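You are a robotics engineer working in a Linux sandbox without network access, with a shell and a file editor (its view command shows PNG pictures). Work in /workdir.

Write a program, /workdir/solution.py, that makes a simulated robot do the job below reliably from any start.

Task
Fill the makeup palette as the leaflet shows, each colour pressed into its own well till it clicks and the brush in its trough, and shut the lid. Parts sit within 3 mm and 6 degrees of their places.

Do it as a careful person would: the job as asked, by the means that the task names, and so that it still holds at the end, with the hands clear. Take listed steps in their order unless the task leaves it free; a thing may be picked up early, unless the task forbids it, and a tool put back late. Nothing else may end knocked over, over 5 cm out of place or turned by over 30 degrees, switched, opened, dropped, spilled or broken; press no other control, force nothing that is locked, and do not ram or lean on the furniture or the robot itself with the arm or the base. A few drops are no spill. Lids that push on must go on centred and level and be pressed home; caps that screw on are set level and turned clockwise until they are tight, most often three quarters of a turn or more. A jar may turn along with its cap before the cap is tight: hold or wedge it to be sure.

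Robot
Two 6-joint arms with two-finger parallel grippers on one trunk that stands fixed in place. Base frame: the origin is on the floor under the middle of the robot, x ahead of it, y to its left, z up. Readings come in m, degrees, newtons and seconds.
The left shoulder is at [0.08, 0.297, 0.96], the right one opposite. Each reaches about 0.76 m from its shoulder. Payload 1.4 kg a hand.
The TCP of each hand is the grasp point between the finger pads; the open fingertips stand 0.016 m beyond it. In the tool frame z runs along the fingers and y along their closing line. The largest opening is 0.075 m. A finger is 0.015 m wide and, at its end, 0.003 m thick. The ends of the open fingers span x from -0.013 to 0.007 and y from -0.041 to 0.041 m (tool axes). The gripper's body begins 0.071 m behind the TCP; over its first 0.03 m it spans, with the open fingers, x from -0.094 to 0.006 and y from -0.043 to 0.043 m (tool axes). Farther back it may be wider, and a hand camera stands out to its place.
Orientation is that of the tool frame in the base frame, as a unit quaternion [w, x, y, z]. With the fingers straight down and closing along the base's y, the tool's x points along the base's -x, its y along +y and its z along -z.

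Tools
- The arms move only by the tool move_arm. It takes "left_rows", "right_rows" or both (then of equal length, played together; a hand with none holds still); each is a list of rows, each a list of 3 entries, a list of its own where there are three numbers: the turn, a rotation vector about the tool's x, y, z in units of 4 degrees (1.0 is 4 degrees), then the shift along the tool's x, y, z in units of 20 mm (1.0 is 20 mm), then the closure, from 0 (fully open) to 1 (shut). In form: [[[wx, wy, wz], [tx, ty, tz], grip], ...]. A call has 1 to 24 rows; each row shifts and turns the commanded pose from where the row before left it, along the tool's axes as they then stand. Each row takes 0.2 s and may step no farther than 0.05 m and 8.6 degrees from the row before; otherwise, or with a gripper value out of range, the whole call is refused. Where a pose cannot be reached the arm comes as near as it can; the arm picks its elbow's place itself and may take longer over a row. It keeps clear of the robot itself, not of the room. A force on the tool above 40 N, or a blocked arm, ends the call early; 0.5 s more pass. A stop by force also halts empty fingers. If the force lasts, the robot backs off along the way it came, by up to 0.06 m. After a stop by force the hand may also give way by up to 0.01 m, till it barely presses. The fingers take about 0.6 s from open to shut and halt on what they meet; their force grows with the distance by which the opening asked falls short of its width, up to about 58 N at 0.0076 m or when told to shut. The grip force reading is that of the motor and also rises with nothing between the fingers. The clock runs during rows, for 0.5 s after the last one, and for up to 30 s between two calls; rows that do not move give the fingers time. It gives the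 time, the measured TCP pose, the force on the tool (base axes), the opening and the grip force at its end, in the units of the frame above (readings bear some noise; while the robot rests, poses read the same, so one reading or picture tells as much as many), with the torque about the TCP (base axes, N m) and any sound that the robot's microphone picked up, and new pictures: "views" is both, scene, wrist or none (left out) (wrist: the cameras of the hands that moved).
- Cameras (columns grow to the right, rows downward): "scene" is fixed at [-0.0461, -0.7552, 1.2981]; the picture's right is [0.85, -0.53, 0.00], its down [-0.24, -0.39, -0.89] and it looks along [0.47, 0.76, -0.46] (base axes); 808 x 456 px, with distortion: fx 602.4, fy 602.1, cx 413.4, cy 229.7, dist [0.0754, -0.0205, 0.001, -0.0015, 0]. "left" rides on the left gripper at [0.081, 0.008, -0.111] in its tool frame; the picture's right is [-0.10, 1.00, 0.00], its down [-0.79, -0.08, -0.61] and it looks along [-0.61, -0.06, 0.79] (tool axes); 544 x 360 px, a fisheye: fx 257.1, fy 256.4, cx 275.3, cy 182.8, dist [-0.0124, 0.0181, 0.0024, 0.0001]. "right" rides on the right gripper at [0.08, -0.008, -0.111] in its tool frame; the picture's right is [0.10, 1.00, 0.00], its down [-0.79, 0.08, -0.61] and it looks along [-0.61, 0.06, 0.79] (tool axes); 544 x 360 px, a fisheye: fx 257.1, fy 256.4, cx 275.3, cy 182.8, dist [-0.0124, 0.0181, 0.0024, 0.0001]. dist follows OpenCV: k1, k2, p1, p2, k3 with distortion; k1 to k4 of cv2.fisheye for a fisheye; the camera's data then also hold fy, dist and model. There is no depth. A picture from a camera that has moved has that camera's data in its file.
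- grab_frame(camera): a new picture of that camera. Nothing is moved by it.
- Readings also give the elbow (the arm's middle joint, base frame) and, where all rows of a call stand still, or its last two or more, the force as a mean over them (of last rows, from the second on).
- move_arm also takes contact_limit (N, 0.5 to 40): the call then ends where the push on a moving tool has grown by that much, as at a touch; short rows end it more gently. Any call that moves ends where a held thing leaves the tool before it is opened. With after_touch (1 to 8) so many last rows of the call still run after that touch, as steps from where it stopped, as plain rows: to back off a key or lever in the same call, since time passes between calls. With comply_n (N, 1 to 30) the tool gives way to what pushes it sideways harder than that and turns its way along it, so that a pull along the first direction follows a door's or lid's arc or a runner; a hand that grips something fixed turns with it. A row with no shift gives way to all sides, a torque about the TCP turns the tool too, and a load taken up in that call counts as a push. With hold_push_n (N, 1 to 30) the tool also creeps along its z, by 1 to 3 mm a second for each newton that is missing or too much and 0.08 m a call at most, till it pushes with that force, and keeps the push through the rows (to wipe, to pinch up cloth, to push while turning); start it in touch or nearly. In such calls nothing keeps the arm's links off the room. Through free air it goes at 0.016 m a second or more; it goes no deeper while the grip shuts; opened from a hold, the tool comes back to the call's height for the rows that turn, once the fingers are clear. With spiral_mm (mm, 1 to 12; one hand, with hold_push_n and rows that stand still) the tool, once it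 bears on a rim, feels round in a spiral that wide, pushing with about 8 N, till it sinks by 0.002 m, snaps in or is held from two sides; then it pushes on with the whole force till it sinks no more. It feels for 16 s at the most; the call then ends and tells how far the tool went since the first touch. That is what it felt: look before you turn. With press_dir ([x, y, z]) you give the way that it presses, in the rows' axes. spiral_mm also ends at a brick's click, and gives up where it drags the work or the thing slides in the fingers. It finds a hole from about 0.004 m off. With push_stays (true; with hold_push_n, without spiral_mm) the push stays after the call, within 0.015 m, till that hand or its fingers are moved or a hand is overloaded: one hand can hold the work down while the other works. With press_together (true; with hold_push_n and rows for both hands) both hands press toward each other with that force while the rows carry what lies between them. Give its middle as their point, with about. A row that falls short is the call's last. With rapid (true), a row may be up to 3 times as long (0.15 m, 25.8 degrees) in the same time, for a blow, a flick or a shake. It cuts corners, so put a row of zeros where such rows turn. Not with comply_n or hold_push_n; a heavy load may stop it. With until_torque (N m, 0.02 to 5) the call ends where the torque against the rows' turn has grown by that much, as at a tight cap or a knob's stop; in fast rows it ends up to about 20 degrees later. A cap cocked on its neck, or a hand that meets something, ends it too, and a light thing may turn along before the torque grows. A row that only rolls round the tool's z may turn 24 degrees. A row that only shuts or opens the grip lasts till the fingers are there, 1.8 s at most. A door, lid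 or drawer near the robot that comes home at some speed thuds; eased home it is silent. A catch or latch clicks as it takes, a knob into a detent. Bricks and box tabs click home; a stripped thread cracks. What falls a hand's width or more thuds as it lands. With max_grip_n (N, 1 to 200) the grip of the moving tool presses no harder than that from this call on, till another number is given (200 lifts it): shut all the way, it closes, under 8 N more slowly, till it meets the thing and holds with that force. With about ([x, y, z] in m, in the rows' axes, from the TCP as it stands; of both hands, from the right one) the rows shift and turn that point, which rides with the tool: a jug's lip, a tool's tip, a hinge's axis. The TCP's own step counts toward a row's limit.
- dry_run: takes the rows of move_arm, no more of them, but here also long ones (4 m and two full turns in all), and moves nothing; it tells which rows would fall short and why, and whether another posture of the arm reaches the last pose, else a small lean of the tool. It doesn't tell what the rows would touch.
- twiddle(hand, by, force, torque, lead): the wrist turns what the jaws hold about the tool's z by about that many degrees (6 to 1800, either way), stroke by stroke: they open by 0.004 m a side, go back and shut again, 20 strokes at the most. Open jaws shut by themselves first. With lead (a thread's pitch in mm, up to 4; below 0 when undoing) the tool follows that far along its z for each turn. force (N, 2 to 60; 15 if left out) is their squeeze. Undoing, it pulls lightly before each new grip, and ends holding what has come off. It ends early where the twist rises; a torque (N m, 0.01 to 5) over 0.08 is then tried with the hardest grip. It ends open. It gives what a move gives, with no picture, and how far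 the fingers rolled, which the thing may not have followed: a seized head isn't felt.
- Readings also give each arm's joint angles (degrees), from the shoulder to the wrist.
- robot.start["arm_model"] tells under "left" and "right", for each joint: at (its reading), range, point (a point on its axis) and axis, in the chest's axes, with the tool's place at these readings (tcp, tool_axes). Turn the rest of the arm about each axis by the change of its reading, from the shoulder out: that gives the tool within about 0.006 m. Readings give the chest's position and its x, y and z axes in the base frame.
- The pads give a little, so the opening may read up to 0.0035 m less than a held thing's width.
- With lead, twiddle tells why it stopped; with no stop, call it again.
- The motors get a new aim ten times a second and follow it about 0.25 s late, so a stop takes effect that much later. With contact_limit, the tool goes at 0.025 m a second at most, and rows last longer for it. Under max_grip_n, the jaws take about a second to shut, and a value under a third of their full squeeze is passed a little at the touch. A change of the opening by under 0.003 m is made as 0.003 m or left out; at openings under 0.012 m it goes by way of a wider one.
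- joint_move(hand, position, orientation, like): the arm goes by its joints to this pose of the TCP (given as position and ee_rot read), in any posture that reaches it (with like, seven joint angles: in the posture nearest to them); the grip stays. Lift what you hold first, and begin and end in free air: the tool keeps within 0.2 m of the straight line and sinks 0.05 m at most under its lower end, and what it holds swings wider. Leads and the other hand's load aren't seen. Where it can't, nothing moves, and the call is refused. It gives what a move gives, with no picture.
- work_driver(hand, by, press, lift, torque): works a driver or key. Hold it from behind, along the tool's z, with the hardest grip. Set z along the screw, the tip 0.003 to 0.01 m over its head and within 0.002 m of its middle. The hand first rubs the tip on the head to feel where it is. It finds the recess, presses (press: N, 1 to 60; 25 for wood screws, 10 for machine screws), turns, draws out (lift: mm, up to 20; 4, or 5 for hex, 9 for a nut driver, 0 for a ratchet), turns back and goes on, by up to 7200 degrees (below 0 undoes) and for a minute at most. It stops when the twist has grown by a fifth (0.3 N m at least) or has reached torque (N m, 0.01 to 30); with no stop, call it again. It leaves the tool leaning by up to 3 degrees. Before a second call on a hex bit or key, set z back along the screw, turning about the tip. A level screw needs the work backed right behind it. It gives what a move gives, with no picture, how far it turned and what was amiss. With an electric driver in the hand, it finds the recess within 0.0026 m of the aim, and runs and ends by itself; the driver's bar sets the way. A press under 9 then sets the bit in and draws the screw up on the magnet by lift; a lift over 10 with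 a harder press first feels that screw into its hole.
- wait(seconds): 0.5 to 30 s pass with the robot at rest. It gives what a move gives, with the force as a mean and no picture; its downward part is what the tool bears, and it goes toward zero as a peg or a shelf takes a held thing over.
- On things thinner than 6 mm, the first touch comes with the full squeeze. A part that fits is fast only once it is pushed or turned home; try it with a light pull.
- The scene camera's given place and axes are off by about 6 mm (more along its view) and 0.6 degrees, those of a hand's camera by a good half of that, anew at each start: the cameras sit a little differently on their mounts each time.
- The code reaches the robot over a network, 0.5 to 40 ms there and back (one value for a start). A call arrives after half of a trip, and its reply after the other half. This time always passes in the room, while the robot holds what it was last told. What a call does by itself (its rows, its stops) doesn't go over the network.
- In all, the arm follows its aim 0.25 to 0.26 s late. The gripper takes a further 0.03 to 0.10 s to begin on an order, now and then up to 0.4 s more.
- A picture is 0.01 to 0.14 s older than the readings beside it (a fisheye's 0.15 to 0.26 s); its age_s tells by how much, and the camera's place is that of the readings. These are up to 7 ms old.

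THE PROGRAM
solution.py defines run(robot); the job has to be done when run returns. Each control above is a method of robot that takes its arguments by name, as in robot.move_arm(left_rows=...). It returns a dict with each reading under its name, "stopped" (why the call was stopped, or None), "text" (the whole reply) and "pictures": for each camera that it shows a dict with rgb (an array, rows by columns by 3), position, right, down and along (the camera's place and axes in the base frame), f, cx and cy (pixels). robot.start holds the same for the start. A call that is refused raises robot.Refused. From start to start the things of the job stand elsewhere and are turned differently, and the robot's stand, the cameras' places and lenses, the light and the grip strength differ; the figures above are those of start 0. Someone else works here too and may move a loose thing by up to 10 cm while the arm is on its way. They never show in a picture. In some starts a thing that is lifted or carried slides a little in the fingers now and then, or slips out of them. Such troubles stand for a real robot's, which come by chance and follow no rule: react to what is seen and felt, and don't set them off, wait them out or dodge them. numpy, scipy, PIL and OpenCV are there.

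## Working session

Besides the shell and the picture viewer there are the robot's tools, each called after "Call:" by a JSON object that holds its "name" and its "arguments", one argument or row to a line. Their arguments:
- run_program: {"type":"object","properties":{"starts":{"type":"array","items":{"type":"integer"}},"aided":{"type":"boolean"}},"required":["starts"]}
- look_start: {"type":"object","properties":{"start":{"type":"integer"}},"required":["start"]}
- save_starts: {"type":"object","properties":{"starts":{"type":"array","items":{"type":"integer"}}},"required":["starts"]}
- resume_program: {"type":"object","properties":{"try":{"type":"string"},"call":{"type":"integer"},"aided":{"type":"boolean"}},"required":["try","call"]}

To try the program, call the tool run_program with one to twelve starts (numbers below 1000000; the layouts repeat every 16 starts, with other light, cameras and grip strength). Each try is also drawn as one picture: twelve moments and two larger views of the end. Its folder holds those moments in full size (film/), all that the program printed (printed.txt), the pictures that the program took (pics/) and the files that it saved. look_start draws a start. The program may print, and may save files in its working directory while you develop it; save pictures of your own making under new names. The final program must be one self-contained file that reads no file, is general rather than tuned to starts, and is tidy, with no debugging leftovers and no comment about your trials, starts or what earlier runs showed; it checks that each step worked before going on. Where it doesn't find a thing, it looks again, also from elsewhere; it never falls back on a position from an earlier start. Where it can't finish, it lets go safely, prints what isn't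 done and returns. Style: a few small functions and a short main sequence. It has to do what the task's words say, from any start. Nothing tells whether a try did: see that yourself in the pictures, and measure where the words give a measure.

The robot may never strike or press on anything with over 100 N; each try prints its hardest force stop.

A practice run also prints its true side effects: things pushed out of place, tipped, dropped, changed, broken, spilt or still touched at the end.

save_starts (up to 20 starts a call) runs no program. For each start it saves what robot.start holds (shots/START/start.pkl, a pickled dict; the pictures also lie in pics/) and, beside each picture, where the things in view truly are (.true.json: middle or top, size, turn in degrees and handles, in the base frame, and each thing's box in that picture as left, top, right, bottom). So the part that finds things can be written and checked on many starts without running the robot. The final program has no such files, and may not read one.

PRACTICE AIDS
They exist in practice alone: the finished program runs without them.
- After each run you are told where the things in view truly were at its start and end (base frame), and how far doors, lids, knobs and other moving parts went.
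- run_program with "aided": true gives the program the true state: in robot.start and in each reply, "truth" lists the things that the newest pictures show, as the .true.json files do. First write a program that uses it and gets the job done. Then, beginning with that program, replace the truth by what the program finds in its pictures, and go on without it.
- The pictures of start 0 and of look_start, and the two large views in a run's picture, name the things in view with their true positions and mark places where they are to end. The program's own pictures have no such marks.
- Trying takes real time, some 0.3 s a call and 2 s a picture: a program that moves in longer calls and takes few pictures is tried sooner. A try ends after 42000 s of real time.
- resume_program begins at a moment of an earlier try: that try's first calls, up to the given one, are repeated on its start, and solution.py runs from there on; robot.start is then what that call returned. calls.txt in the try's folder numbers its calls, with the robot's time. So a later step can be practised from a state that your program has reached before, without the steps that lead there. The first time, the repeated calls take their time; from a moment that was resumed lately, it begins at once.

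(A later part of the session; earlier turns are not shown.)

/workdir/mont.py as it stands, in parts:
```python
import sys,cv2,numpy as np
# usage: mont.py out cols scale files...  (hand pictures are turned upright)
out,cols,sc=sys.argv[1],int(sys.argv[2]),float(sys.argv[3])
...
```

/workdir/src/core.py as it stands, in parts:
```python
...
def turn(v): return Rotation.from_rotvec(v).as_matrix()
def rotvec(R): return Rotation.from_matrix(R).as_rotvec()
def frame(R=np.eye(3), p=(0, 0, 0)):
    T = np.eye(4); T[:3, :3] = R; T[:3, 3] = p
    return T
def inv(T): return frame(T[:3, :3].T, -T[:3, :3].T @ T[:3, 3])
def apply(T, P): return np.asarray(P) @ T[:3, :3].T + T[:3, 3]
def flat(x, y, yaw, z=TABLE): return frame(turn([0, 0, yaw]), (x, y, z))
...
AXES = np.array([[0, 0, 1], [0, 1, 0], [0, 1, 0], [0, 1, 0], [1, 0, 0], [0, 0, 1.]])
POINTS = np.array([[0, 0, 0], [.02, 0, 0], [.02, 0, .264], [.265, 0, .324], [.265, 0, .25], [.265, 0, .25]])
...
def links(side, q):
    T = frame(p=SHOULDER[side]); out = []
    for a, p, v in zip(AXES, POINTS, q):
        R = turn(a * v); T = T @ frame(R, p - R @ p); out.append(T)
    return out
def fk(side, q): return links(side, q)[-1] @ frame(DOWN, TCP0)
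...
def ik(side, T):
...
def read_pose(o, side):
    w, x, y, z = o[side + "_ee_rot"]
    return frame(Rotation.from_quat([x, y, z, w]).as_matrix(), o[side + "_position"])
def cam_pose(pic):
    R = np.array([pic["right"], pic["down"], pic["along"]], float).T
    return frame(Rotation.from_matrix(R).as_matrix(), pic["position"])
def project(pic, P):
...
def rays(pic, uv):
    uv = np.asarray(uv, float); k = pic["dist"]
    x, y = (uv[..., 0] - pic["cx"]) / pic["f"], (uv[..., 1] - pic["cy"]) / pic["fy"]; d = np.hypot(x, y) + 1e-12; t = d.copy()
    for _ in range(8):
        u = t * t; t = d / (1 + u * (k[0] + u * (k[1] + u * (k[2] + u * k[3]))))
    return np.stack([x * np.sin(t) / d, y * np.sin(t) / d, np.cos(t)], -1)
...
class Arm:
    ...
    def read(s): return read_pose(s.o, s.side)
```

View /workdir/v/a.png

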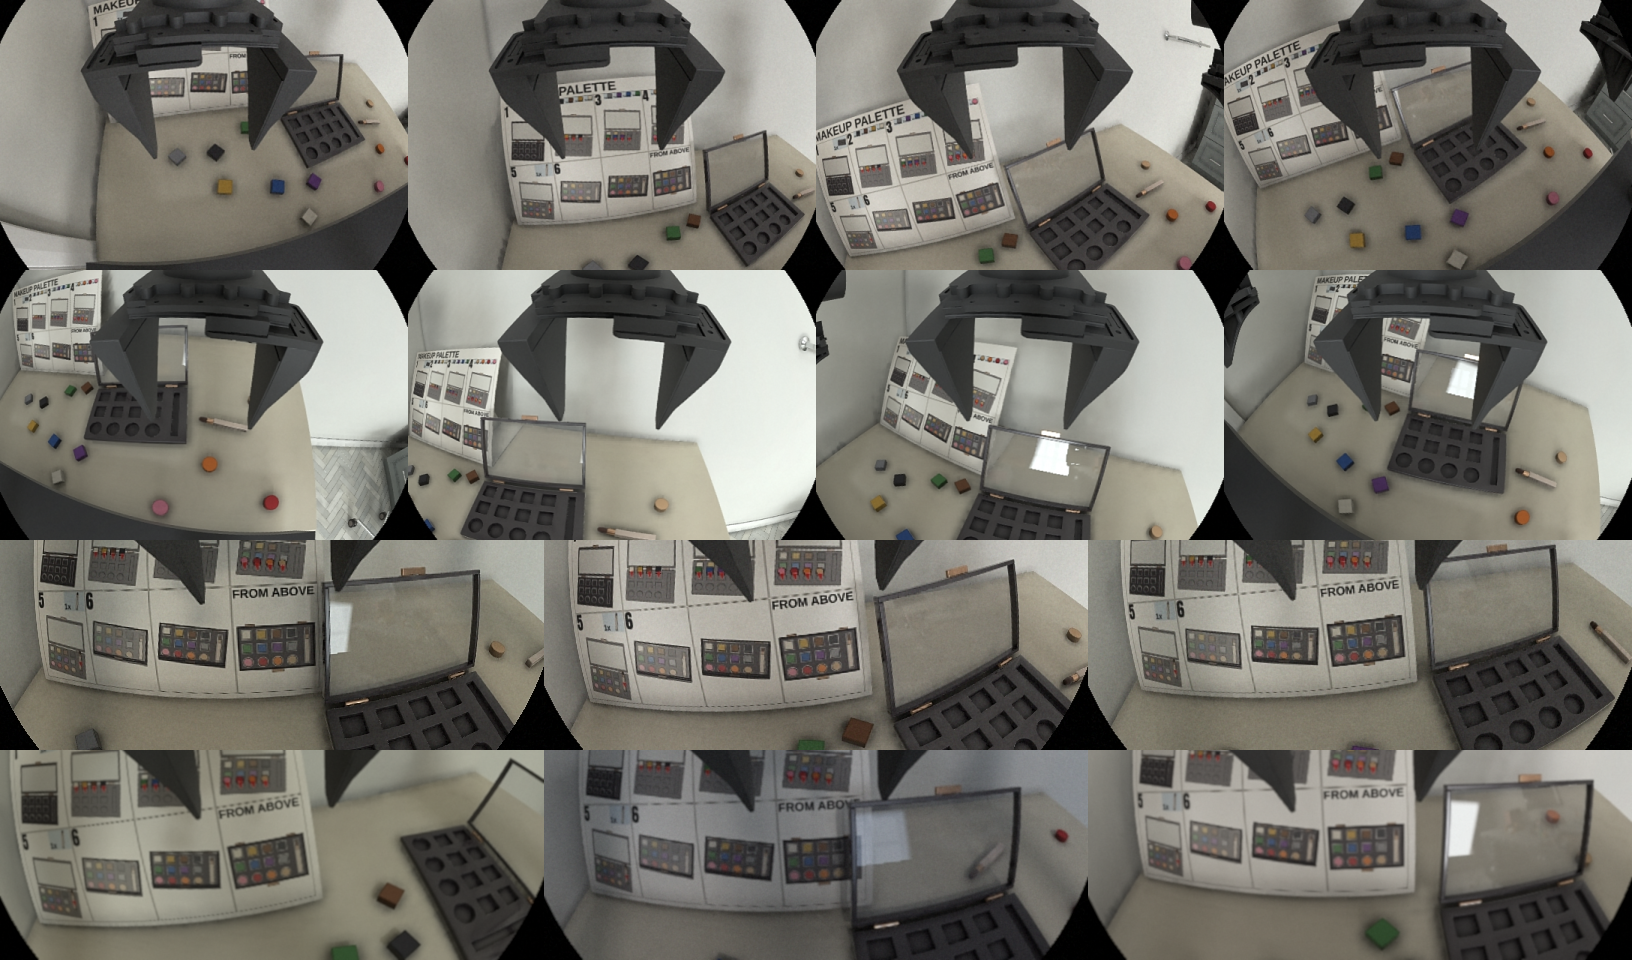

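```bash
cd /workdir; python3 - <<'E'
import pickle,cv2,numpy as np
d=pickle.load(open('runs/004_start17/log.pkl','rb'))
ims=[]
for h in ('left','right'):
    es=[e for e in d['log'] if e['side']==h and e.get('tag')=='survey'][1:2]+[e for e in d['log'] if e['side']==h and e.get('tag')=='grip']
    for e in es:
        print(h,e['o'][h+'_opening'],e['grip'])
        a=np.ascontiguousarray(e['o']['pictures'][h]['rgb'][:,:,::-1]); a=np.clip(a*1.6,0,255).astype(np.uint8)
        a=cv2.resize(a[130:360,60:480],None,fx=1.4,fy=1.4,interpolation=cv2.INTER_CUBIC)
        for x in range(100,480,50): cv2.line(a,(int((x-60)*1.4),0),(int((x-60)*1.4),8),(0,0,255));cv2.putText(a,str(x),(int((x-60)*1.4)-12,20),0,.4,(0,0,255))
        for y in range(150,360,50): cv2.line(a,(0,int((y-130)*1.4)),(8,int((y-130)*1.4)),(0,0,255));cv2.putText(a,str(y),(10,int((y-130)*1.4)+4),0,.4,(0,0,255))
        ims.append(a)
cv2.imwrite('v/a.png',np.vstack([np.hstack(ims[:3]),np.hstack(ims[3:])]))
a=cv2.imread('shots/2/pics/000_scene.png')[0:180,290:500];b=cv2.imread('shots/12/pics/000_scene.png')[0:200,150:370];c=cv2.imread('shots/0/pics/000_scene.png')[20:350,430:740]
f=lambda a:cv2.resize(np.clip(a*1.6,0,255).astype(np.uint8),(int(a.shape[1]*500/a.shape[0]),500),interpolation=cv2.INTER_CUBIC)
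cv2.imwrite('v/b.png',np.hstack([f(a),f(b),f(c)]))
E
```

```text
left 0.075 0.0
left 0.0295 0.6
left 0.0 1
right 0.075 0.0
right 0.0303 0.6
right 0.0 1
```

View /workdir/v/a.png

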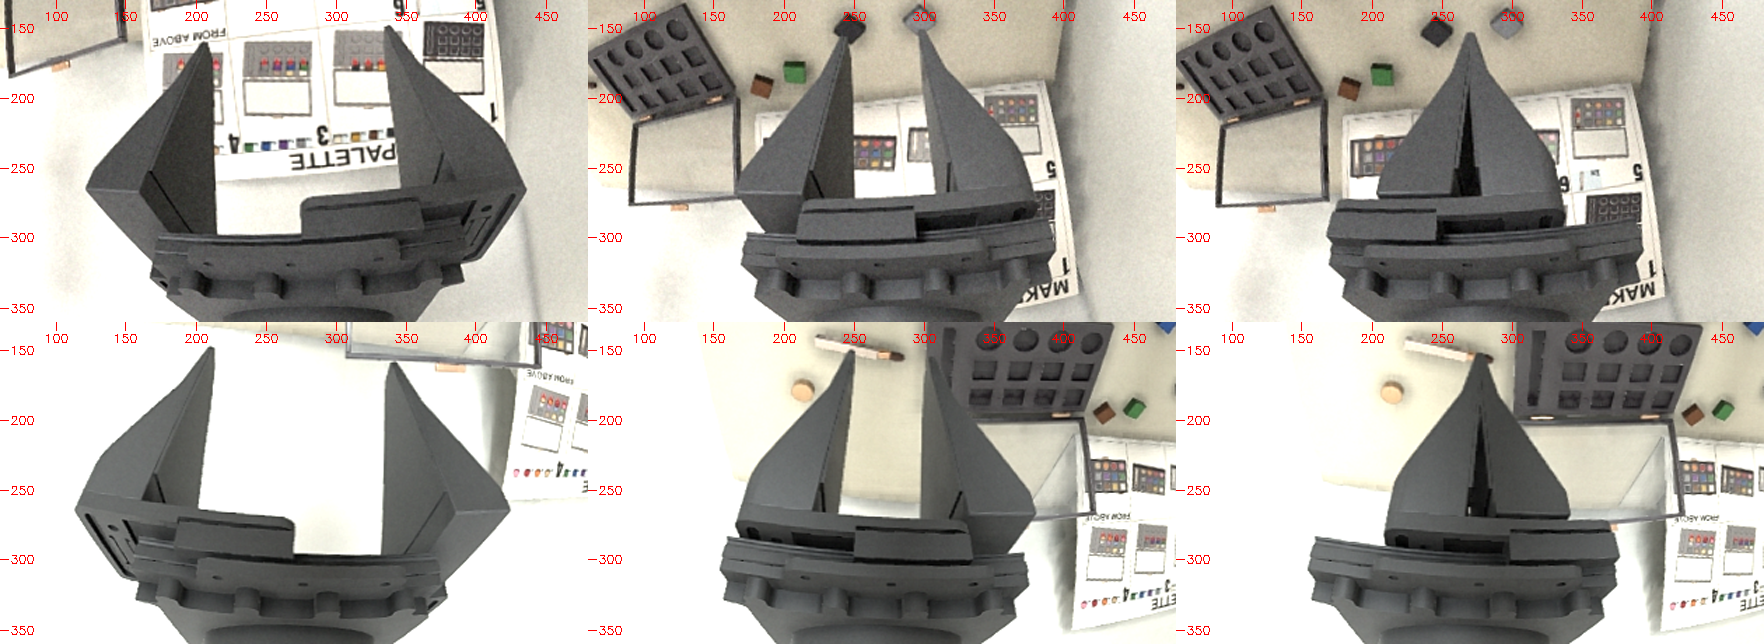

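View /workdir/v/b.png

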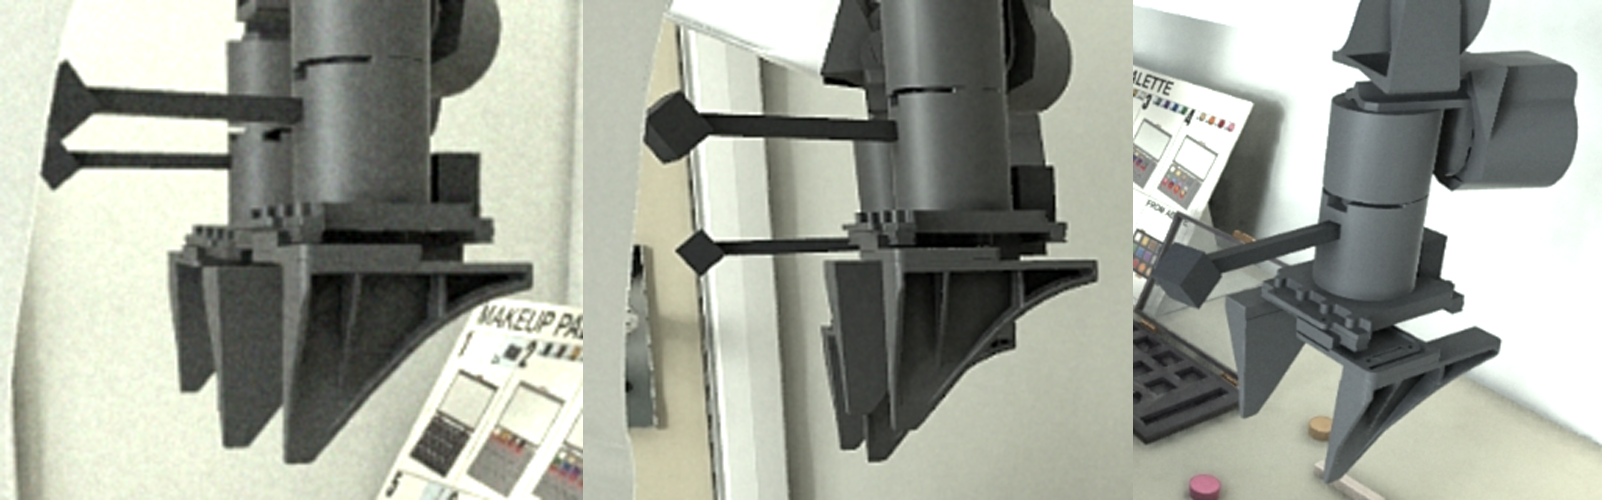

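```bash
cd /workdir
python3 - <<'E'
import sys; sys.path.insert(0,'src')
from core import *
d=pickle.load(open('runs/004_start17/log.pkl','rb'))
def tri(h,obs,sg):
    pic=d['start']['pictures'][h]; M=inv(read_pose(d['start'],h))@cam_pose(pic)
    A=np.zeros((3,3));b=np.zeros(3)
    for w,uv in obs:
        r=M[:3,:3]@rays(pic,uv); o=M[:3,3]-[0,sg*w/2,0]; N=np.eye(3)-np.outer(r,r);A+=N;b+=N@o
    return np.linalg.solve(A,b).round(4)
print('tip',tri('left',[(.075,(207,160)),(.0295,(244,156)),(0,(269,153))],-1),tri('left',[(.075,(337,148)),(.0295,(298,151)),(0,(272,153))],1))
print('corner',tri('left',[(.075,(121,265)),(.0295,(165,266)),(0,(203,269))],-1),tri('right',[(.075,(425,264)),(.0303,(380,267)),(0,(342,271))],1))
print('tipR',tri('right',[(.075,(211,148)),(.0303,(249,151)),(0,(276,153))],-1),tri('right',[(.075,(341,158)),(.0303,(305,155)),(0,(279,153))],1))
E
cat > src/vis.py <<'E'
TOP = 0.012
def finger_points(opening):
    """Corners of the two fingers in the tool frame."""
    w = opening / 2
    f = np.array([[x, w + y, z] for z, xs, ys in ((.016, (-.001, .007), (0, .003)), (-.01, (-.022, .007), (0, .012)), (-.057, (-.09, .008), (0, .025))) for x in xs for y in ys])
    return f, f * [1, -1, 1]
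def gripper_mask(pic, M, opening, margin=8):
    """True where the picture shows the room rather than the gripper or the lens rim."""
    h, w = pic["rgb"].shape[:2]; m = np.zeros((h, w), np.uint8)
    body = np.array([[x, y, z] for x in (.008, -.09) for y in (-.046, .046) for z in (-.057, -.13)])
    for P in (*finger_points(opening), body):
        hull = cv2.convexHull(project(pic, apply(inv(M), P)).astype(np.float32))
        cv2.fillConvexPoly(m, np.round(hull).astype(np.int32), 1)
    m = cv2.dilate(m, cv2.getStructuringElement(cv2.MORPH_ELLIPSE, (2 * margin + 1,) * 2))
    v, u = np.mgrid[:h, :w]
    m[np.hypot(u - pic["cx"], v - pic["cy"]) > 268] = 1
    return m == 0
GEO = dict(x0=-.09, px=.046, y0=.044, y1=0., y2=-.044, sq=.015, rd=.016, tx=.1, tw=.0075, tl=.056, ty=0., hx=.12, hy=.072)
def rect_edge(cx, cy, hx, hy, n=None, step=.004, trim=.002):
    P, N = [], []
    for nx, ny in ((1, 0), (-1, 0), (0, 1), (0, -1)):
        L = (hy if nx else hx) - trim
        for t in np.linspace(-L, L, n[0 if nx else 1]):
            P.append((cx + nx * hx + t * abs(ny), cy + ny * hy + t * abs(nx))); N.append((nx, ny))
    return np.array(P), np.array(N, float)
def round_edge(cx, cy, r, n=24):
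    a = (np.arange(n) + .5) * 2 * np.pi / n; N = np.c_[np.cos(a), np.sin(a)]
    return [cx, cy] + r * N, N
def palette_edges(g=GEO):
    """points, normals (dark to light), id"""
    out = []
    for k in range(12):
        cx, cy = g["x0"] + g["px"] * (k % 4), g["y%d" % (k // 4)]
        out.append(rect_edge(cx, cy, g["sq"], g["sq"], (6, 6), trim=.003) if k < 8 else round_edge(cx, cy, g["rd"]))
    out.append(rect_edge(g["tx"], g["ty"], g["tw"], g["tl"], (20, 2), trim=.004))
    out.append(rect_edge(0, 0, g["hx"], g["hy"], (28, 46), trim=.004))
    ids = np.concatenate([np.full(len(p), k) for k, (p, _) in enumerate(out)])
    P = np.vstack([p for p, _ in out]); N = np.vstack([n for _, n in out])
    return np.c_[P, np.full(len(P), TOP)], np.c_[N, np.zeros(len(N))], ids
def sample(img, uv):
    return cv2.remap(img, uv[..., 0].astype(np.float32), uv[..., 1].astype(np.float32), cv2.INTER_LINEAR, borderMode=cv2.BORDER_REPLICATE)
def inside(mask, uv):
    h, w = mask.shape; i = np.round(uv).astype(int)
    ok = (i[..., 0] > 1) & (i[..., 0] < w - 2) & (i[..., 1] > 1) & (i[..., 1] < h - 2)
    return ok & mask[np.clip(i[..., 1], 0, h - 1), np.clip(i[..., 0], 0, w - 1)]
E
python3 - <<'E'
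exec(open('src/core.py').read()+open('src/vis.py').read())
ims=[]
for s,h,i in ((17,'right',0),(17,'right',3),(18,'left',2),(19,'right',1)):
    d=pickle.load(open(f'runs/004_start{s}/log.pkl','rb'))
    e=[e for e in d['log'] if e.get('tag')=='pal' and e['side']==h][i]
    pic=e['o']['pictures'][h];C=cam_pose(pic);M=inv(read_pose(e['o'],h))@C
    t=d['truth']['makeup palette'];W=flat(*t['centre'][:2],np.radians(t['yaw']))
    P,N,ids=palette_edges();uv=project(pic,apply(inv(C)@W,P))
    m=gripper_mask(pic,M,e['o'][h+'_opening'])
    a=np.clip(pic['rgb'][:,:,::-1]*1.5,0,255).astype(np.uint8).copy();a[~m,0]=140
    for u in uv: cv2.circle(a,tuple(np.round(u).astype(int)),0,(0,255,0))
    ims.append(a)
cv2.imwrite('v/a.png',np.vstack([np.hstack(ims[:2]),np.hstack(ims[2:])]))
E
```

```text
tip [ 0.0037 -0.0029  0.0157] [ 0.0045 -0.001   0.0148]
corner [ 0.0055 -0.0254 -0.0618] [ 0.0053  0.0236 -0.0611]
tipR [ 0.0051 -0.0003  0.015 ] [0.004  0.0017 0.0174]
```

View /workdir/v/a.png

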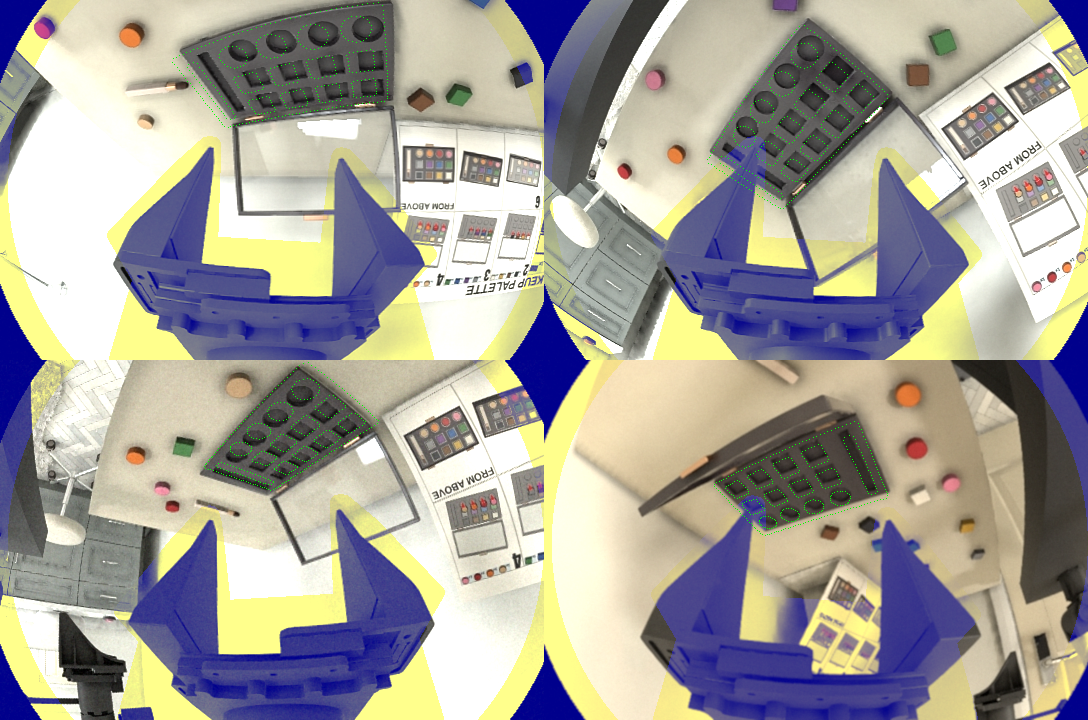

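```bash
cd /workdir; cat >> src/vis.py <<'E'
def nudge(T, d): return T @ frame(turn(d[3:]), d[:3])
def between(A, B):
    D = inv(A) @ B
    return np.r_[D[:3, 3], rotvec(D[:3, :3])]
def log_grey(pic, sigma=.7):
    return cv2.GaussianBlur(np.log(pic["rgb"].astype(np.float32).mean(2) + 12), (0, 0), sigma)
def image_normals(pic, T, P, N):
    uv = project(pic, apply(T, P)); t = project(pic, apply(T, P + 1e-4 * np.cross([0, 0, 1], N))) - uv
    t /= np.linalg.norm(t, axis=1, keepdims=True) + 1e-12; n = np.c_[t[:, 1], -t[:, 0]]
    s = np.sign(((project(pic, apply(T, P + 1e-4 * N)) - uv) * n).sum(1))
    return uv, n * s[:, None], t
def find_edges(img, uv, n, t, reach):
    s = np.arange(-reach - 1, reach + 1.01, .5)
    line = uv[:, None] + s[None, :, None] * n[:, None]
    prof = sum(sample(img, line + k * t[:, None]) for k in (-1.5, 0, 1.5)) / 3
    g = prof[:, 2:] - prof[:, :-2]; s = s[1:-1]
    peak = (g[:, 1:-1] >= g[:, :-2]) & (g[:, 1:-1] > g[:, 2:])
    score = np.where(peak, g[:, 1:-1], 0) * np.exp(-.5 * (s[1:-1] / reach) ** 2)
    i = score.argmax(1) + 1; r = np.arange(len(g)); a, b, c = g[r, i - 1], g[r, i], g[r, i + 1]
    return s[i] + .25 * np.clip((a - c) / np.minimum(a - 2 * b + c, -1e-6), -1, 1), np.where(score.max(1) > 0, b, 0)
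def palette_model(T, g=GEO):
    P, N, ids = palette_edges(g); eye = inv(T)[:3, 3]
    front = (ids == 13) & (((eye - P) * N).sum(1) > 0); P[front, 2] = 0
    keep = ~((ids == 13) & (N[:, 1] > .5))
    return P, N, ids, keep, front
def fit_palette(pic, mask, T0, prior, reaches=(12, 8, 5, 3, 2, 2), g=GEO):
    img = log_grey(pic); T = T0.copy()
    for reach in reaches:
        P, N, ids, keep, front = palette_model(T, g)
        uv, n, t = image_normals(pic, T, P, N)
        keep &= inside(mask, uv)
        if reach > 5: keep &= ids == 13
        if keep.sum() < 20: return None
        d, s = find_edges(img, uv, n, t, reach); hit = uv + d[:, None] * n
        w0 = keep * np.clip(s / .04, 0, 1) ** 2
        for it in range(4):
            now = project(pic, apply(T, P)); r = ((hit - now) * n).sum(1)
            J = np.stack([((project(pic, apply(nudge(T, e * 1e-5), P)) - now) * n).sum(1) / 1e-5 for e in np.eye(6)], 1)
            w = w0 / (1 + (r / (reach / (1.5 + it))) ** 2)
            H = (J.T * w) @ J
            T = nudge(T, np.linalg.solve(H + prior, (J.T * w) @ r - prior @ between(T0, T)))
    good = keep & (w0 > .3) & (np.abs(r) < 1)
    return dict(T=T, H=H, hit=hit, n=n, w=w, r=r, s=s, keep=keep, good=good, ids=ids, front=front, q=good[ids < 13].sum() / max(1, keep[ids < 13].sum()))
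E
cat > geo.py <<'E'
exec(open('src/core.py').read()+open('src/vis.py').read())
from scipy.optimize import least_squares
np.set_printoptions(precision=4,suppress=True,linewidth=160)
D=[]
for s in (16,17,18,19,20,22):
    d=pickle.load(open(f'runs/004_start{s}/log.pkl','rb'))
    t=d['truth']['makeup palette'];W=flat(*t['centre'][:2],np.radians(t['yaw']))
    for e in d['log']:
        if e.get('tag') not in('pal','survey','leaflet'): continue
        h=e['side'];pic=e['o']['pictures'][h];C=cam_pose(pic);M=inv(read_pose(e['o'],h))@C
        D.append(dict(s=s,h=h,pic=pic,C=C,M=M,W=W,mask=gripper_mask(pic,M,e['o'][h+'_opening'],12),T0=inv(C)@W,e=e))
prior=np.diag(1/np.array([.02,.02,.01,.05,.05,.05])**2)
g=dict(GEO);keys=['x0','px','y0','y1','y2','sq','rd','tx','tw','tl','ty']
for rnd in range(4):
    for x in D: x['f']=fit_palette(x['pic'],x['mask'],x['T0'],prior,g=g)
    G=[x for x in D if x['f'] and x['f']['q']>(.45 if rnd==0 else .6) and x['f']['keep'].sum()>280]
    for it in range(3):
        A=np.zeros((len(keys),)*2);b=np.zeros(len(keys))
        for x in G:
            f=x['f']
            def res(T,g):
                P=palette_edges(g)[0];P[f['front'],2]=0
                return ((project(x['pic'],apply(T,P))-f['hit'])*f['n']).sum(1)
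            r=res(f['T'],g)
            Jp=np.stack([(res(nudge(f['T'],e*1e-5),g)-r)/1e-5 for e in np.eye(6)],1)
            Jg=np.stack([(res(f['T'],{**g,k:g[k]+1e-5})-r)/1e-5 for k in keys],1)
            w=np.sqrt(f['w'])[:,None];Jp*=w;Jg*=w;r=r*w[:,0]
            Q=np.linalg.pinv(Jp);Jg-=Jp@(Q@Jg);r-=Jp@(Q@r);A+=Jg.T@Jg;b-=Jg.T@r
        for k,v in zip(keys,np.linalg.solve(A,b)): g[k]+=v
        break
    print(len(G),len(D),np.mean([x['f']['q'] for x in G]),{k:round(g[k]*1000,2) for k in keys})
for x in D:
    if x['f'] and x['s'] in (17,19): print(x['s'],x['h'],x['e']['tag'],x['f']['keep'].sum(),round(x['f']['q'],2),(lambda d:(d[:3]*1000).round(1).tolist()+np.degrees(d[3:]).round(1).tolist())(between(x['T0'],x['f']['T'])))
pickle.dump(D,open('v/D.pkl','wb'))
E
time python3 geo.py
```

```text
92 126 0.8191410307851029 {'x0': np.float64(-91.63), 'px': np.float64(46.35), 'y0': np.float64(44.2), 'y1': np.float64(-0.14), 'y2': np.float64(-44.9), 'sq': np.float64(14.77), 'rd': np.float64(16.2), 'tx': np.float64(97.82), 'tw': np.float64(7.33), 'tl': np.float64(56.83), 'ty': np.float64(-0.92)}
92 126 0.9379992780299002 {'x0': np.float64(-92.51), 'px': np.float64(46.51), 'y0': np.float64(44.43), 'y1': np.float64(-0.11), 'y2': np.float64(-45.21), 'sq': np.float64(14.71), 'rd': np.float64(16.3), 'tx': np.float64(96.16), 'tw': np.float64(7.14), 'tl': np.float64(57.13), 'ty': np.float64(-1.05)}
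92 126 0.9745338367115725 {'x0': np.float64(-92.83), 'px': np.float64(46.56), 'y0': np.float64(44.5), 'y1': np.float64(-0.1), 'y2': np.float64(-45.31), 'sq': np.float64(14.69), 'rd': np.float64(16.34), 'tx': np.float64(95.63), 'tw': np.float64(7.23), 'tl': np.float64(57.24), 'ty': np.float64(-1.09)}
92 126 0.9745540350028487 {'x0': np.float64(-92.96), 'px': np.float64(46.57), 'y0': np.float64(44.51), 'y1': np.float64(-0.1), 'y2': np.float64(-45.35), 'sq': np.float64(14.68), 'rd': np.float64(16.34), 'tx': np.float64(95.41), 'tw': np.float64(7.29), 'tl': np.float64(57.27), 'ty': np.float64(-1.11)}
17 left survey 416 0.96 [11.5, 15.9, 1.3, -0.4, -1.0, 2.7]
17 left survey 394 1.0 [19.7, 17.5, 7.9, -0.1, -2.0, 2.0]
17 left survey 402 1.0 [21.0, 3.0, 1.8, -1.0, -2.2, 1.7]
17 left survey 297 0.99 [13.5, 2.0, -2.6, -1.1, -1.4, 2.4]
17 left pal 409 0.38 [13.8, 3.5, -12.3, 0.3, 2.7, 4.2]
17 left pal 400 1.0 [8.6, -8.3, -4.2, -2.1, -1.5, 2.1]
17 left pal 434 0.99 [17.1, -4.5, -0.4, -2.0, -2.3, 1.5]
17 left pal 434 1.0 [12.7, -4.5, 0.5, -1.9, -1.4, 2.1]
17 left pal 405 0.47 [6.4, 3.8, -13.3, -0.2, 6.5, 3.8]
17 left pal 392 0.09 [11.3, -1.8, -1.6, -4.0, -0.9, -2.4]
17 right survey 299 0.99 [-8.2, 3.8, -4.1, -0.8, 1.3, -1.5]
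17 right survey 354 1.0 [-11.1, 8.6, 0.2, -0.3, 1.5, -0.8]
17 right survey 216 1.0 [-14.8, -0.5, -6.0, -1.6, 2.3, -0.9]
17 right survey 420 1.0 [-11.2, -5.2, -10.0, -1.9, 2.2, -1.2]
17 right pal 429 0.99 [-9.6, 1.4, -6.3, -1.5, 2.9, -0.9]
17 right pal 426 1.0 [-11.8, 3.7, -5.5, -1.2, 1.9, -1.2]
17 right pal 396 0.95 [-8.7, -4.9, -8.4, -1.2, 1.4, -1.1]
17 right pal 372 0.99 [-8.8, -1.8, -6.4, -1.3, 2.7, -1.7]
17 right pal 434 0.99 [-6.9, 2.9, -4.9, -0.8, 2.0, -1.6]
17 right pal 402 0.99 [-12.8, 0.0, -4.4, -1.1, 1.4, -1.0]
19 left survey 185 0.88 [-31.5, -24.0, -11.8, 0.0, -0.5, 5.6]
19 left survey 428 0.19 [23.2, -33.0, 22.3, -16.5, -0.5, 5.2]
19 left survey 429 0.98 [-16.5, 1.2, -1.5, 2.8, -0.7, 5.4]
19 left survey 283 0.89 [-10.4, -18.0, -4.9, 0.6, -1.4, 5.5]
19 left leaflet 348 0.24 [-16.5, -12.8, 0.5, -16.7, -5.5, -1.7]
19 left pal 434 0.94 [-4.7, 4.6, -5.2, 3.4, -1.8, 4.9]
19 left pal 395 0.98 [-8.3, -3.9, -5.8, 1.3, -1.5, 5.8]
19 left pal 430 0.97 [-2.4, 4.1, -5.5, 1.8, -1.8, 5.4]
19 left pal 420 0.98 [-9.5, 6.9, -2.1, 3.2, -1.5, 5.3]
19 left pal 385 0.99 [-6.4, -4.1, -0.4, 1.7, -1.1, 5.6]
19 left pal 388 0.98 [-7.2, -3.9, -3.8, 2.2, -1.2, 5.9]
19 right survey 125 1.0 [10.5, -1.6, -8.0, -0.4, -1.7, 1.9]
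19 right survey 409 1.0 [8.4, 5.9, -9.0, 1.0, -1.5, 1.3]
19 right survey 374 0.99 [2.3, 9.6, -0.5, 0.8, -1.5, 1.4]
19 right survey 191 0.98 [2.0, 5.5, -1.2, 0.3, -1.9, 1.7]
19 right pal 365 0.98 [4.7, 7.9, 0.1, 0.9, -1.9, 1.0]
19 right pal 377 1.0 [2.6, 5.1, -4.6, 0.8, -1.1, 1.3]
19 right pal 421 1.0 [0.1, 5.1, 1.8, 0.6, -1.0, 1.9]
19 right pal 419 1.0 [1.0, 7.0, 1.0, 0.7, -1.1, 1.4]
19 right pal 430 0.95 [1.9, 7.2, -1.2, 1.5, -1.5, 1.3]
19 right pal 333 0.85 [7.4, 4.1, 1.4, 0.5, -2.3, 1.4]
real	0m16.052s
user	0m15.849s
sys	0m0.360s
```

```bash
cd /workdir; python3 - <<'E'
import re
s=open('src/vis.py').read()
s=s.replace('return cv2.GaussianBlur(np.log(pic["rgb"].astype(np.float32).mean(2) + 12), (0, 0), sigma)','return cv2.GaussianBlur(pic["rgb"].astype(np.float32).mean(2), (0, 0), sigma)')
s=s.replace('g = prof[:, 2:] - prof[:, :-2]; s = s[1:-1]','g = (prof[:, 2:] - prof[:, :-2]) / (prof.mean(1, keepdims=True) + 12); s = s[1:-1]')
s=s.replace('GEO = dict(x0=-.09, px=.046, y0=.044, y1=0., y2=-.044, sq=.015, rd=.016, tx=.1, tw=.0075, tl=.056, ty=0.,','GEO = dict(x0=-.092, px=.046, y0=.0445, y1=0., y2=-.0445, sq=.0146, rd=.016, tx=.0945, tw=.0072, tl=.0565, ty=0.,')
open('src/vis.py','w').write(s)
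s=open('geo.py').read()
s=s[:s.index("for x in D:\n    if x['f'] and x['s'] in")]+"pickle.dump(D,open('v/D.pkl','wb'))\n"
s=s.replace("round(g[k]*1000,2)","round(float(g[k])*1000,2)")
s+='''
yy,xx=np.mgrid[.085:-.085:-.0002,-.13:.13:.0002];P=np.stack([xx,yy,xx*0+TOP],-1);acc=0;n=0
for x in G:
    Q=apply(x['f']['T'],P);uv=project(x['pic'],Q);a=sample(x['pic']['rgb'].astype(np.float32).mean(2),uv);w=inside(x['mask'],uv)/np.linalg.norm(Q,axis=-1)**4
    a/=np.median(a[100:-100,100:-100]);acc=acc+a*w;n=n+w
cv2.imwrite('v/a.png',np.clip((acc/n-.4)*230,0,255).astype(np.uint8))
'''
open('geo.py','w').write(s)
E
python3 geo.py
```

```text
105 126 0.9663916077378154 {'x0': -92.52, 'px': 46.32, 'y0': 44.52, 'y1': -0.01, 'y2': -44.97, 'sq': 14.72, 'rd': 16.34, 'tx': 94.92, 'tw': 7.4, 'tl': 57.24, 'ty': -0.8}
103 126 0.9830110172382954 {'x0': -92.71, 'px': 46.43, 'y0': 44.5, 'y1': -0.03, 'y2': -45.11, 'sq': 14.76, 'rd': 16.44, 'tx': 95.04, 'tw': 7.47, 'tl': 57.33, 'ty': -0.96}
103 126 0.9812218583779982 {'x0': -92.78, 'px': 46.47, 'y0': 44.49, 'y1': -0.04, 'y2': -45.16, 'sq': 14.78, 'rd': 16.48, 'tx': 95.08, 'tw': 7.49, 'tl': 57.35, 'ty': -1.02}
103 126 0.9817838222786632 {'x0': -92.8, 'px': 46.48, 'y0': 44.48, 'y1': -0.04, 'y2': -45.18, 'sq': 14.79, 'rd': 16.49, 'tx': 95.09, 'tw': 7.49, 'tl': 57.36, 'ty': -1.05}
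```

View /workdir/v/a.png

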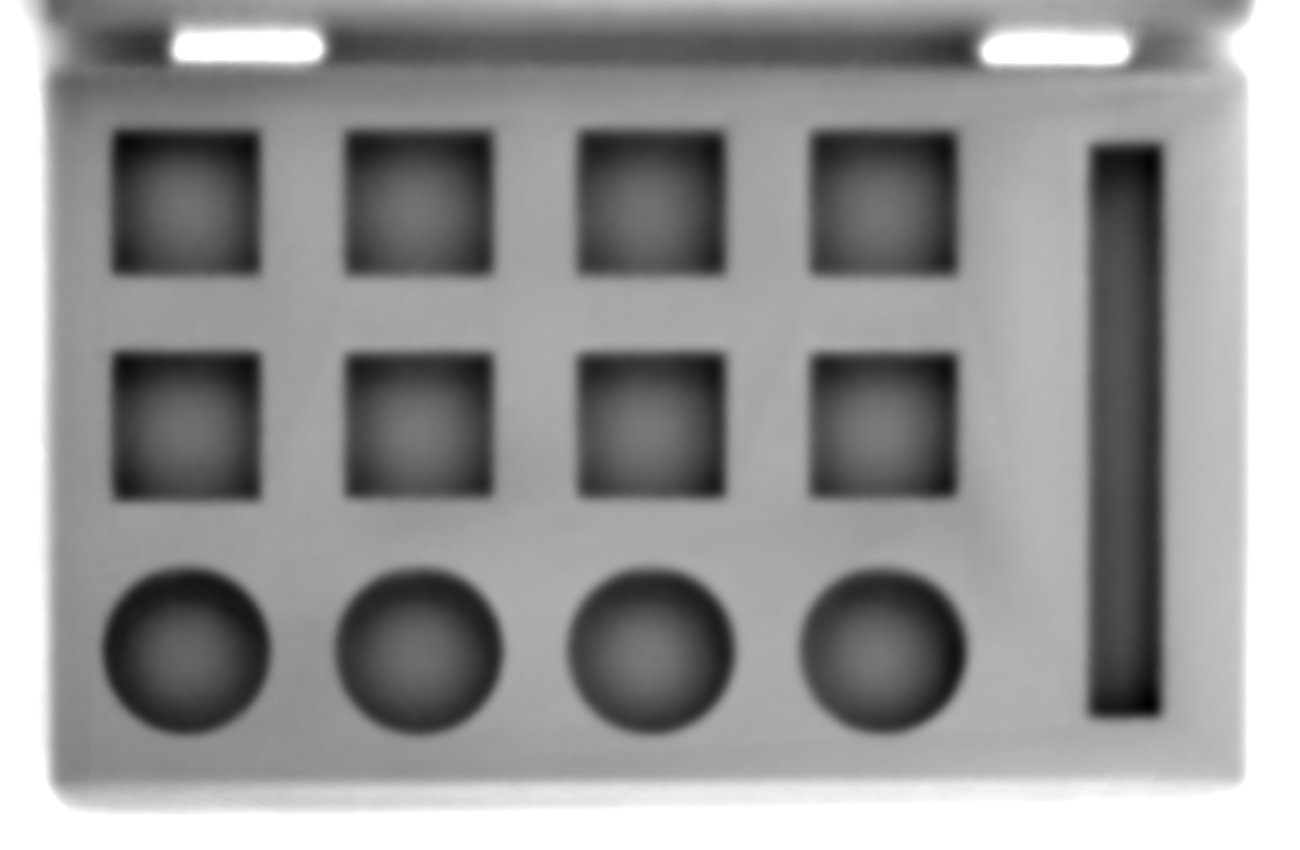

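```bash
cd /workdir; python3 - <<'E'
s=open('geo.py').read()
s=s.replace("keys=['x0','px','y0','y1','y2','sq','rd','tx','tw','tl','ty']","keys=['y1','y2','sq','rd','tx','tw','tl','ty','hx','hy'];g['y0']=.044").replace("range(4):\n    for x in D","range(5):\n    for x in D")
open('geo.py','w').write(s)
E
python3 geo.py | tail -1
cat > cal.py <<'E'
exec(open('src/core.py').read()+open('src/vis.py').read())
from scipy.optimize import least_squares
np.set_printoptions(precision=2,suppress=True,linewidth=170)
D=pickle.load(open('v/D.pkl','rb'))
MASS=[(1,(.02,0,.13),1.2),(2,(.14,0,.32),1.0),(3,(.28,0,.28),.45),(4,(.265,0,.22),.4),(5,(.26,0,.17),.7)]
def torques(side,q):
    L=links(side,q);tau=np.zeros(6)
    for j in range(6):
        a=L[j][:3,:3]@AXES[j];p=apply(L[j],POINTS[j])
        for k,c,m in MASS:
            if k>=j: tau[j]+=a@np.cross(apply(L[k],c)-p,[0,0,-9.81*m])
    return tau
for s in (16,17,18,19,20,22):
    G=[x for x in D if x['s']==s and x['f'] and x['f']['q']>.8 and x['f']['keep'].sum()>250]
    for x in G:
        x['q']=ik(x['h'],x['C']@inv(G[0]['M'] if False else [y for y in G if y['h']==x['h']][0]['M']));x['M0']=[y for y in G if y['h']==x['h']][0]['M'];x['tau']=torques(x['h'],x['q'])
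        x['qc']=ik(x['h'],x['e']['cmd'])
        Cv=np.linalg.inv(x['f']['H'])*.5**2+np.diag([2e-4]*3+[1e-3]*3)**2;x['Wt']=np.linalg.cholesky(np.linalg.inv(Cv)).T
    for mode in (0,1,2):
        sig=np.r_[[.03]*6,[.003]*3,[.006]*3,np.array([1e-6,.003,.003,.01,.01,.01])*(mode>0)+1e-9,np.array([.005]*6)*(mode>1)+1e-9]
        def errs(v):
            W=G[0]['W']@flat(v[48]*.0005,v[49]*.0005,v[50]*.005,0);out=[]
            for x in G:
                a=(v[:24] if x['h']=='left' else v[24:48])*sig
                C=nudge(fk(x['h'],x['q']+a[:6]+a[12:18]*x['tau']+a[18:24]*np.tanh((x['qc']-x['q'])/.002))@x['M0'],a[6:12])
                out.append(between(x['f']['T'],inv(C)@W))
            return np.array(out)
        def res(v): return np.r_[np.concatenate([x['Wt']@e for x,e in zip(G,errs(v))]),v]
        v=np.zeros(51)
        for it in range(3):
            r=res(v);J=np.stack([(res(v+e*1e-4)-r)/1e-4 for e in np.eye(51)],1);v-=np.linalg.lstsq(J,r,rcond=None)[0]
        e=errs(v);print(s,mode,len(G),'chi2/n',(res(v)**2).sum().round()/len(G)/6//.01/100,'rms mm',e[:,:3].std(0)*1000,'deg',np.degrees(e[:,3:].std(0)))
        if mode==2:
          for a in (v[:24]*sig,v[24:48]*sig): print('    dq',np.degrees(a[:6]),'mount',a[6:9]*1000,np.degrees(a[9:12]),'sag',np.degrees(a[13:18]),'play',np.degrees(a[18:24]))
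E
python3 cal.py
```

```text
105 126 0.976614006223991 {'y1': -0.08, 'y2': -44.77, 'sq': 14.64, 'rd': 16.32, 'tx': 94.04, 'tw': 7.43, 'tl': 56.82, 'ty': -1.04, 'hx': 118.81, 'hy': 71.28}
16 0 18 chi2/n 24.32 rms mm [0.96 1.15 1.65] deg [0.55 0.5  0.18]
16 1 18 chi2/n 18.41 rms mm [0.82 1.26 1.41] deg [0.5  0.54 0.23]
16 2 18 chi2/n 11.6 rms mm [0.75 0.9  1.32] deg [0.48 0.46 0.22]
    dq [ 0.09 -2.32  0.71  0.04 -0.13  2.6 ] mount [-2.36 -4.66  4.28] [-0.2   0.46  0.3 ] sag [ 0.16 -0.02  0.95  2.52 -0.  ] play [-0.26  0.1   0.04 -0.08 -0.1  -0.1 ]
    dq [ 0.06 -0.89  2.28 -0.33 -0.63 -1.87] mount [ 1.18  0.73 -3.2 ] [-0.89  0.24  0.24] sag [ 0.07 -0.25  0.68  0.54 -0.01] play [-0.09  0.04  0.09  0.09 -0.1   0.15]
17 0 18 chi2/n 16.48 rms mm [1.27 1.16 0.74] deg [0.28 0.29 0.2 ]
17 1 18 chi2/n 11.16 rms mm [1.03 0.72 0.66] deg [0.26 0.31 0.19]
17 2 18 chi2/n 5.28 rms mm [0.71 0.46 0.58] deg [0.22 0.29 0.13]
    dq [-0.23 -1.39 -2.99  0.58  0.97 -2.39] mount [ 0.45 -2.03  0.01] [0.32 0.26 0.3 ] sag [0.11 0.56 0.36 0.36 0.  ] play [-0.22  0.16  0.15  0.06 -0.25 -0.15]
    dq [ 0.64 -0.25 -0.14 -0.17 -1.81  0.66] mount [-0.2  -0.39 -7.09] [-0.82  0.03 -0.  ] sag [ 0.05  0.16  0.3  -0.53 -0.01] play [-0.23 -0.01  0.07  0.01 -0.08 -0.11]
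18 0 19 chi2/n 20.21 rms mm [0.77 1.71 1.31] deg [0.46 0.39 0.31]
18 1 19 chi2/n 16.59 rms mm [0.83 1.38 1.21] deg [0.43 0.46 0.27]
18 2 19 chi2/n 9.85 rms mm [0.94 0.9  1.24] deg [0.39 0.36 0.21]
    dq [-1.   -0.74  3.28 -0.57  1.92 -0.34] mount [  0.4    0.77 -10.05] [0.04 0.1  0.08] sag [ 0.08 -0.43  0.44  0.85 -0.  ] play [-0.24 -0.14 -0.08 -0.1  -0.16 -0.28]
    dq [-0.33  0.8  -2.17  3.55 -1.21 -1.1 ] mount [ 1.83 -1.6   3.36] [-0.59  0.02  0.  ] sag [ 0.02  0.1   0.69 -0.44 -0.01] play [-0.19 -0.02  0.08 -0.02 -0.09  0.  ]
19 0 15 chi2/n 10.41 rms mm [1.14 0.83 1.31] deg [0.41 0.27 0.25]
19 1 15 chi2/n 7.94 rms mm [1.12 0.77 1.13] deg [0.3  0.3  0.26]
19 2 15 chi2/n 3.39 rms mm [0.89 0.33 0.99] deg [0.29 0.27 0.21]
    dq [-0.2  -0.35  1.59 -0.5   0.32 -5.19] mount [-3.19  3.47 -2.14] [-0.3  -0.15  0.27] sag [ 0.07 -0.25  0.62  0.36  0.  ] play [-0.18 -0.09 -0.17 -0.1  -0.07  0.  ]
    dq [ 0.49 -1.68  0.51 -1.06 -0.13 -1.32] mount [ 0.36 -4.44  4.81] [-0.45 -0.06  0.01] sag [ 0.12  0.03  0.17 -0.26  0.  ] play [-0.04  0.04 -0.02  0.02 -0.   -0.12]
20 0 18 chi2/n 19.39 rms mm [1.05 0.94 1.  ] deg [0.47 0.33 0.19]
20 1 18 chi2/n 16.74 rms mm [0.98 0.93 0.98] deg [0.45 0.31 0.2 ]
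20 2 18 chi2/n 10.97 rms mm [0.81 0.65 0.92] deg [0.41 0.25 0.16]
    dq [-0.37 -0.23 -1.83  0.75  0.45  1.71] mount [ 3.74 -0.3  -3.3 ] [-0.12 -0.1  -0.3 ] sag [ 0.1   0.32  0.32 -0.86 -0.  ] play [-0.28 -0.05 -0.07 -0.09 -0.18 -0.25]
    dq [-1.26  0.38 -2.51  2.16  0.46  4.48] mount [-0.05  0.84 -4.2 ] [-0.58 -0.29 -0.45] sag [ 0.06  0.44  0.15  2.24 -0.01] play [-0.17 -0.03  0.11  0.09 -0.03 -0.03]
22 0 14 chi2/n 13.27 rms mm [1.06 1.06 1.1 ] deg [0.41 0.35 0.24]
22 1 14 chi2/n 9.63 rms mm [0.88 0.75 0.79] deg [0.47 0.41 0.25]
22 2 14 chi2/n 4.76 rms mm [0.46 0.53 0.64] deg [0.44 0.33 0.19]
    dq [ 0.34  2.89 -2.04  4.64  1.21  3.74] mount [-0.92 -3.05 -9.01] [0.02 0.53 0.25] sag [-0.08 -0.28 -0.02  0.11  0.01] play [-0.37  0.1  -0.23 -0.4  -0.28 -0.08]
    dq [ 1.14 -1.61  3.22 -2.01 -1.98  0.41] mount [-1.2  -0.88 -3.26] [-0.51  0.35  0.3 ] sag [ 0.07 -0.26  0.43 -0.39 -0.  ] play [-0.14  0.03 -0.    0.07 -0.16  0.01]
```

```bash
cd /workdir
cat > intr.py <<'E'
exec(open('src/core.py').read()+open('src/vis.py').read())
np.set_printoptions(precision=2,suppress=True,linewidth=170)
D=pickle.load(open('v/D.pkl','rb'))
g=dict(GEO,y0=.044,y2=-.0447,sq=.01464,rd=.0163,tx=.094,tw=.0074,tl=.0568,ty=-.001,hx=.1188,hy=.0713)
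P0,N,ids=palette_edges(g)
names=['f%','fy%','cx','cy','k1*100','outTop mm','outBot mm','outpx','wellnear px','wellfar px']
for s in (16,17,18,19,20,22):
  for h in ('left','right'):
    G=[x for x in D if x['s']==s and x['h']==h and x['f'] and x['f']['q']>.8 and x['f']['keep'].sum()>250]
    A=np.eye(10)*1e-3;b=np.zeros(10)
    for x in G:
        f=x['f'];eye=inv(f['T'])[:3,3];far=((eye-P0)*N).sum(1)<0
        def res(T,v):
            P=P0.copy();P[f['front'],2]=0;pic=dict(x['pic']);pic['f']*=1+v[0]/100;pic['fy']*=1+(v[0]+v[1])/100;pic['cx']+=v[2];pic['cy']+=v[3];pic['dist']=pic['dist']+[v[4]/100,0,0,0]
            P+=N*((ids==13)*np.where(f['front'],v[6],v[5])/1000)[:,None]
            return ((project(pic,apply(T,P))-f['hit'])*f['n']).sum(1)+(ids==13)*v[7]+(ids<13)*np.where(far,v[9],v[8])
        z=np.zeros(10);r=res(f['T'],z)
        Jp=np.stack([(res(nudge(f['T'],e*1e-5),z)-r)/1e-5 for e in np.eye(6)],1);Jg=np.stack([(res(f['T'],e*1e-3)-r)/1e-3 for e in np.eye(10)],1)
        w=np.sqrt(f['w'])[:,None];Jp*=w;Jg*=w;r=r*w[:,0];Q=np.linalg.pinv(Jp);Jg-=Jp@(Q@Jg);r-=Jp@(Q@r);A+=Jg.T@Jg;b-=Jg.T@r
    A[4,4]+=1e4
    print(s,h[0],len(G),np.linalg.solve(A,b),'rms',np.mean([np.sqrt((x['f']['w']*x['f']['r']**2).sum()/x['f']['w'].sum()) for x in G]).round(2))
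print(names,'sd',np.sqrt(np.diag(np.linalg.inv(A)))*.25)
E
python3 intr.py
```

```text
16 l 9 [-0.54 -0.33  0.06 -3.22 -0.    0.98  0.34 -0.35 -0.06  0.1 ] rms 0.24
16 r 9 [ 0.52  0.14 -0.19  0.21 -0.    1.31  0.44 -0.64 -0.1   0.07] rms 0.24
17 l 9 [ 0.58  0.    0.96  0.83 -0.    0.9   0.59 -0.47  0.03  0.07] rms 0.24
17 r 9 [ 0.23 -0.11  4.84 -2.44  0.    0.33  0.1  -0.14  0.02  0.09] rms 0.23
18 l 10 [-0.45 -0.23  1.58 -4.58  0.    1.1   0.31 -0.39 -0.08  0.09] rms 0.25
18 r 9 [ 0.04 -0.12 -0.6  -0.48 -0.    0.85  0.09 -0.36 -0.06  0.06] rms 0.25
19 l 8 [-1.07 -1.14 -0.91  8.79  0.    0.52 -0.1  -0.18 -0.12 -0.11] rms 0.29
19 r 7 [ 0.09  0.23  2.54  3.34 -0.    0.86 -0.1  -0.42 -0.12  0.01] rms 0.23
20 l 10 [-0.63 -0.5   3.14 -1.86 -0.    1.05  0.86 -0.58 -0.05  0.  ] rms 0.25
20 r 8 [-0.12 -0.03  1.64  0.57 -0.    1.39  1.09 -0.68  0.02  0.08] rms 0.21
22 l 5 [-0.59 -0.4  -2.4   4.29 -0.    0.85  1.05 -0.6  -0.19  0.07] rms 0.27
22 r 9 [ 0.13 -0.08  2.29 -0.02  0.    0.86  0.22 -0.43 -0.11  0.04] rms 0.25
['f%', 'fy%', 'cx', 'cy', 'k1*100', 'outTop mm', 'outBot mm', 'outpx', 'wellnear px', 'wellfar px'] sd [0.24 0.13 1.01 1.2  0.   0.11 0.12 0.06 0.01 0.01]
```

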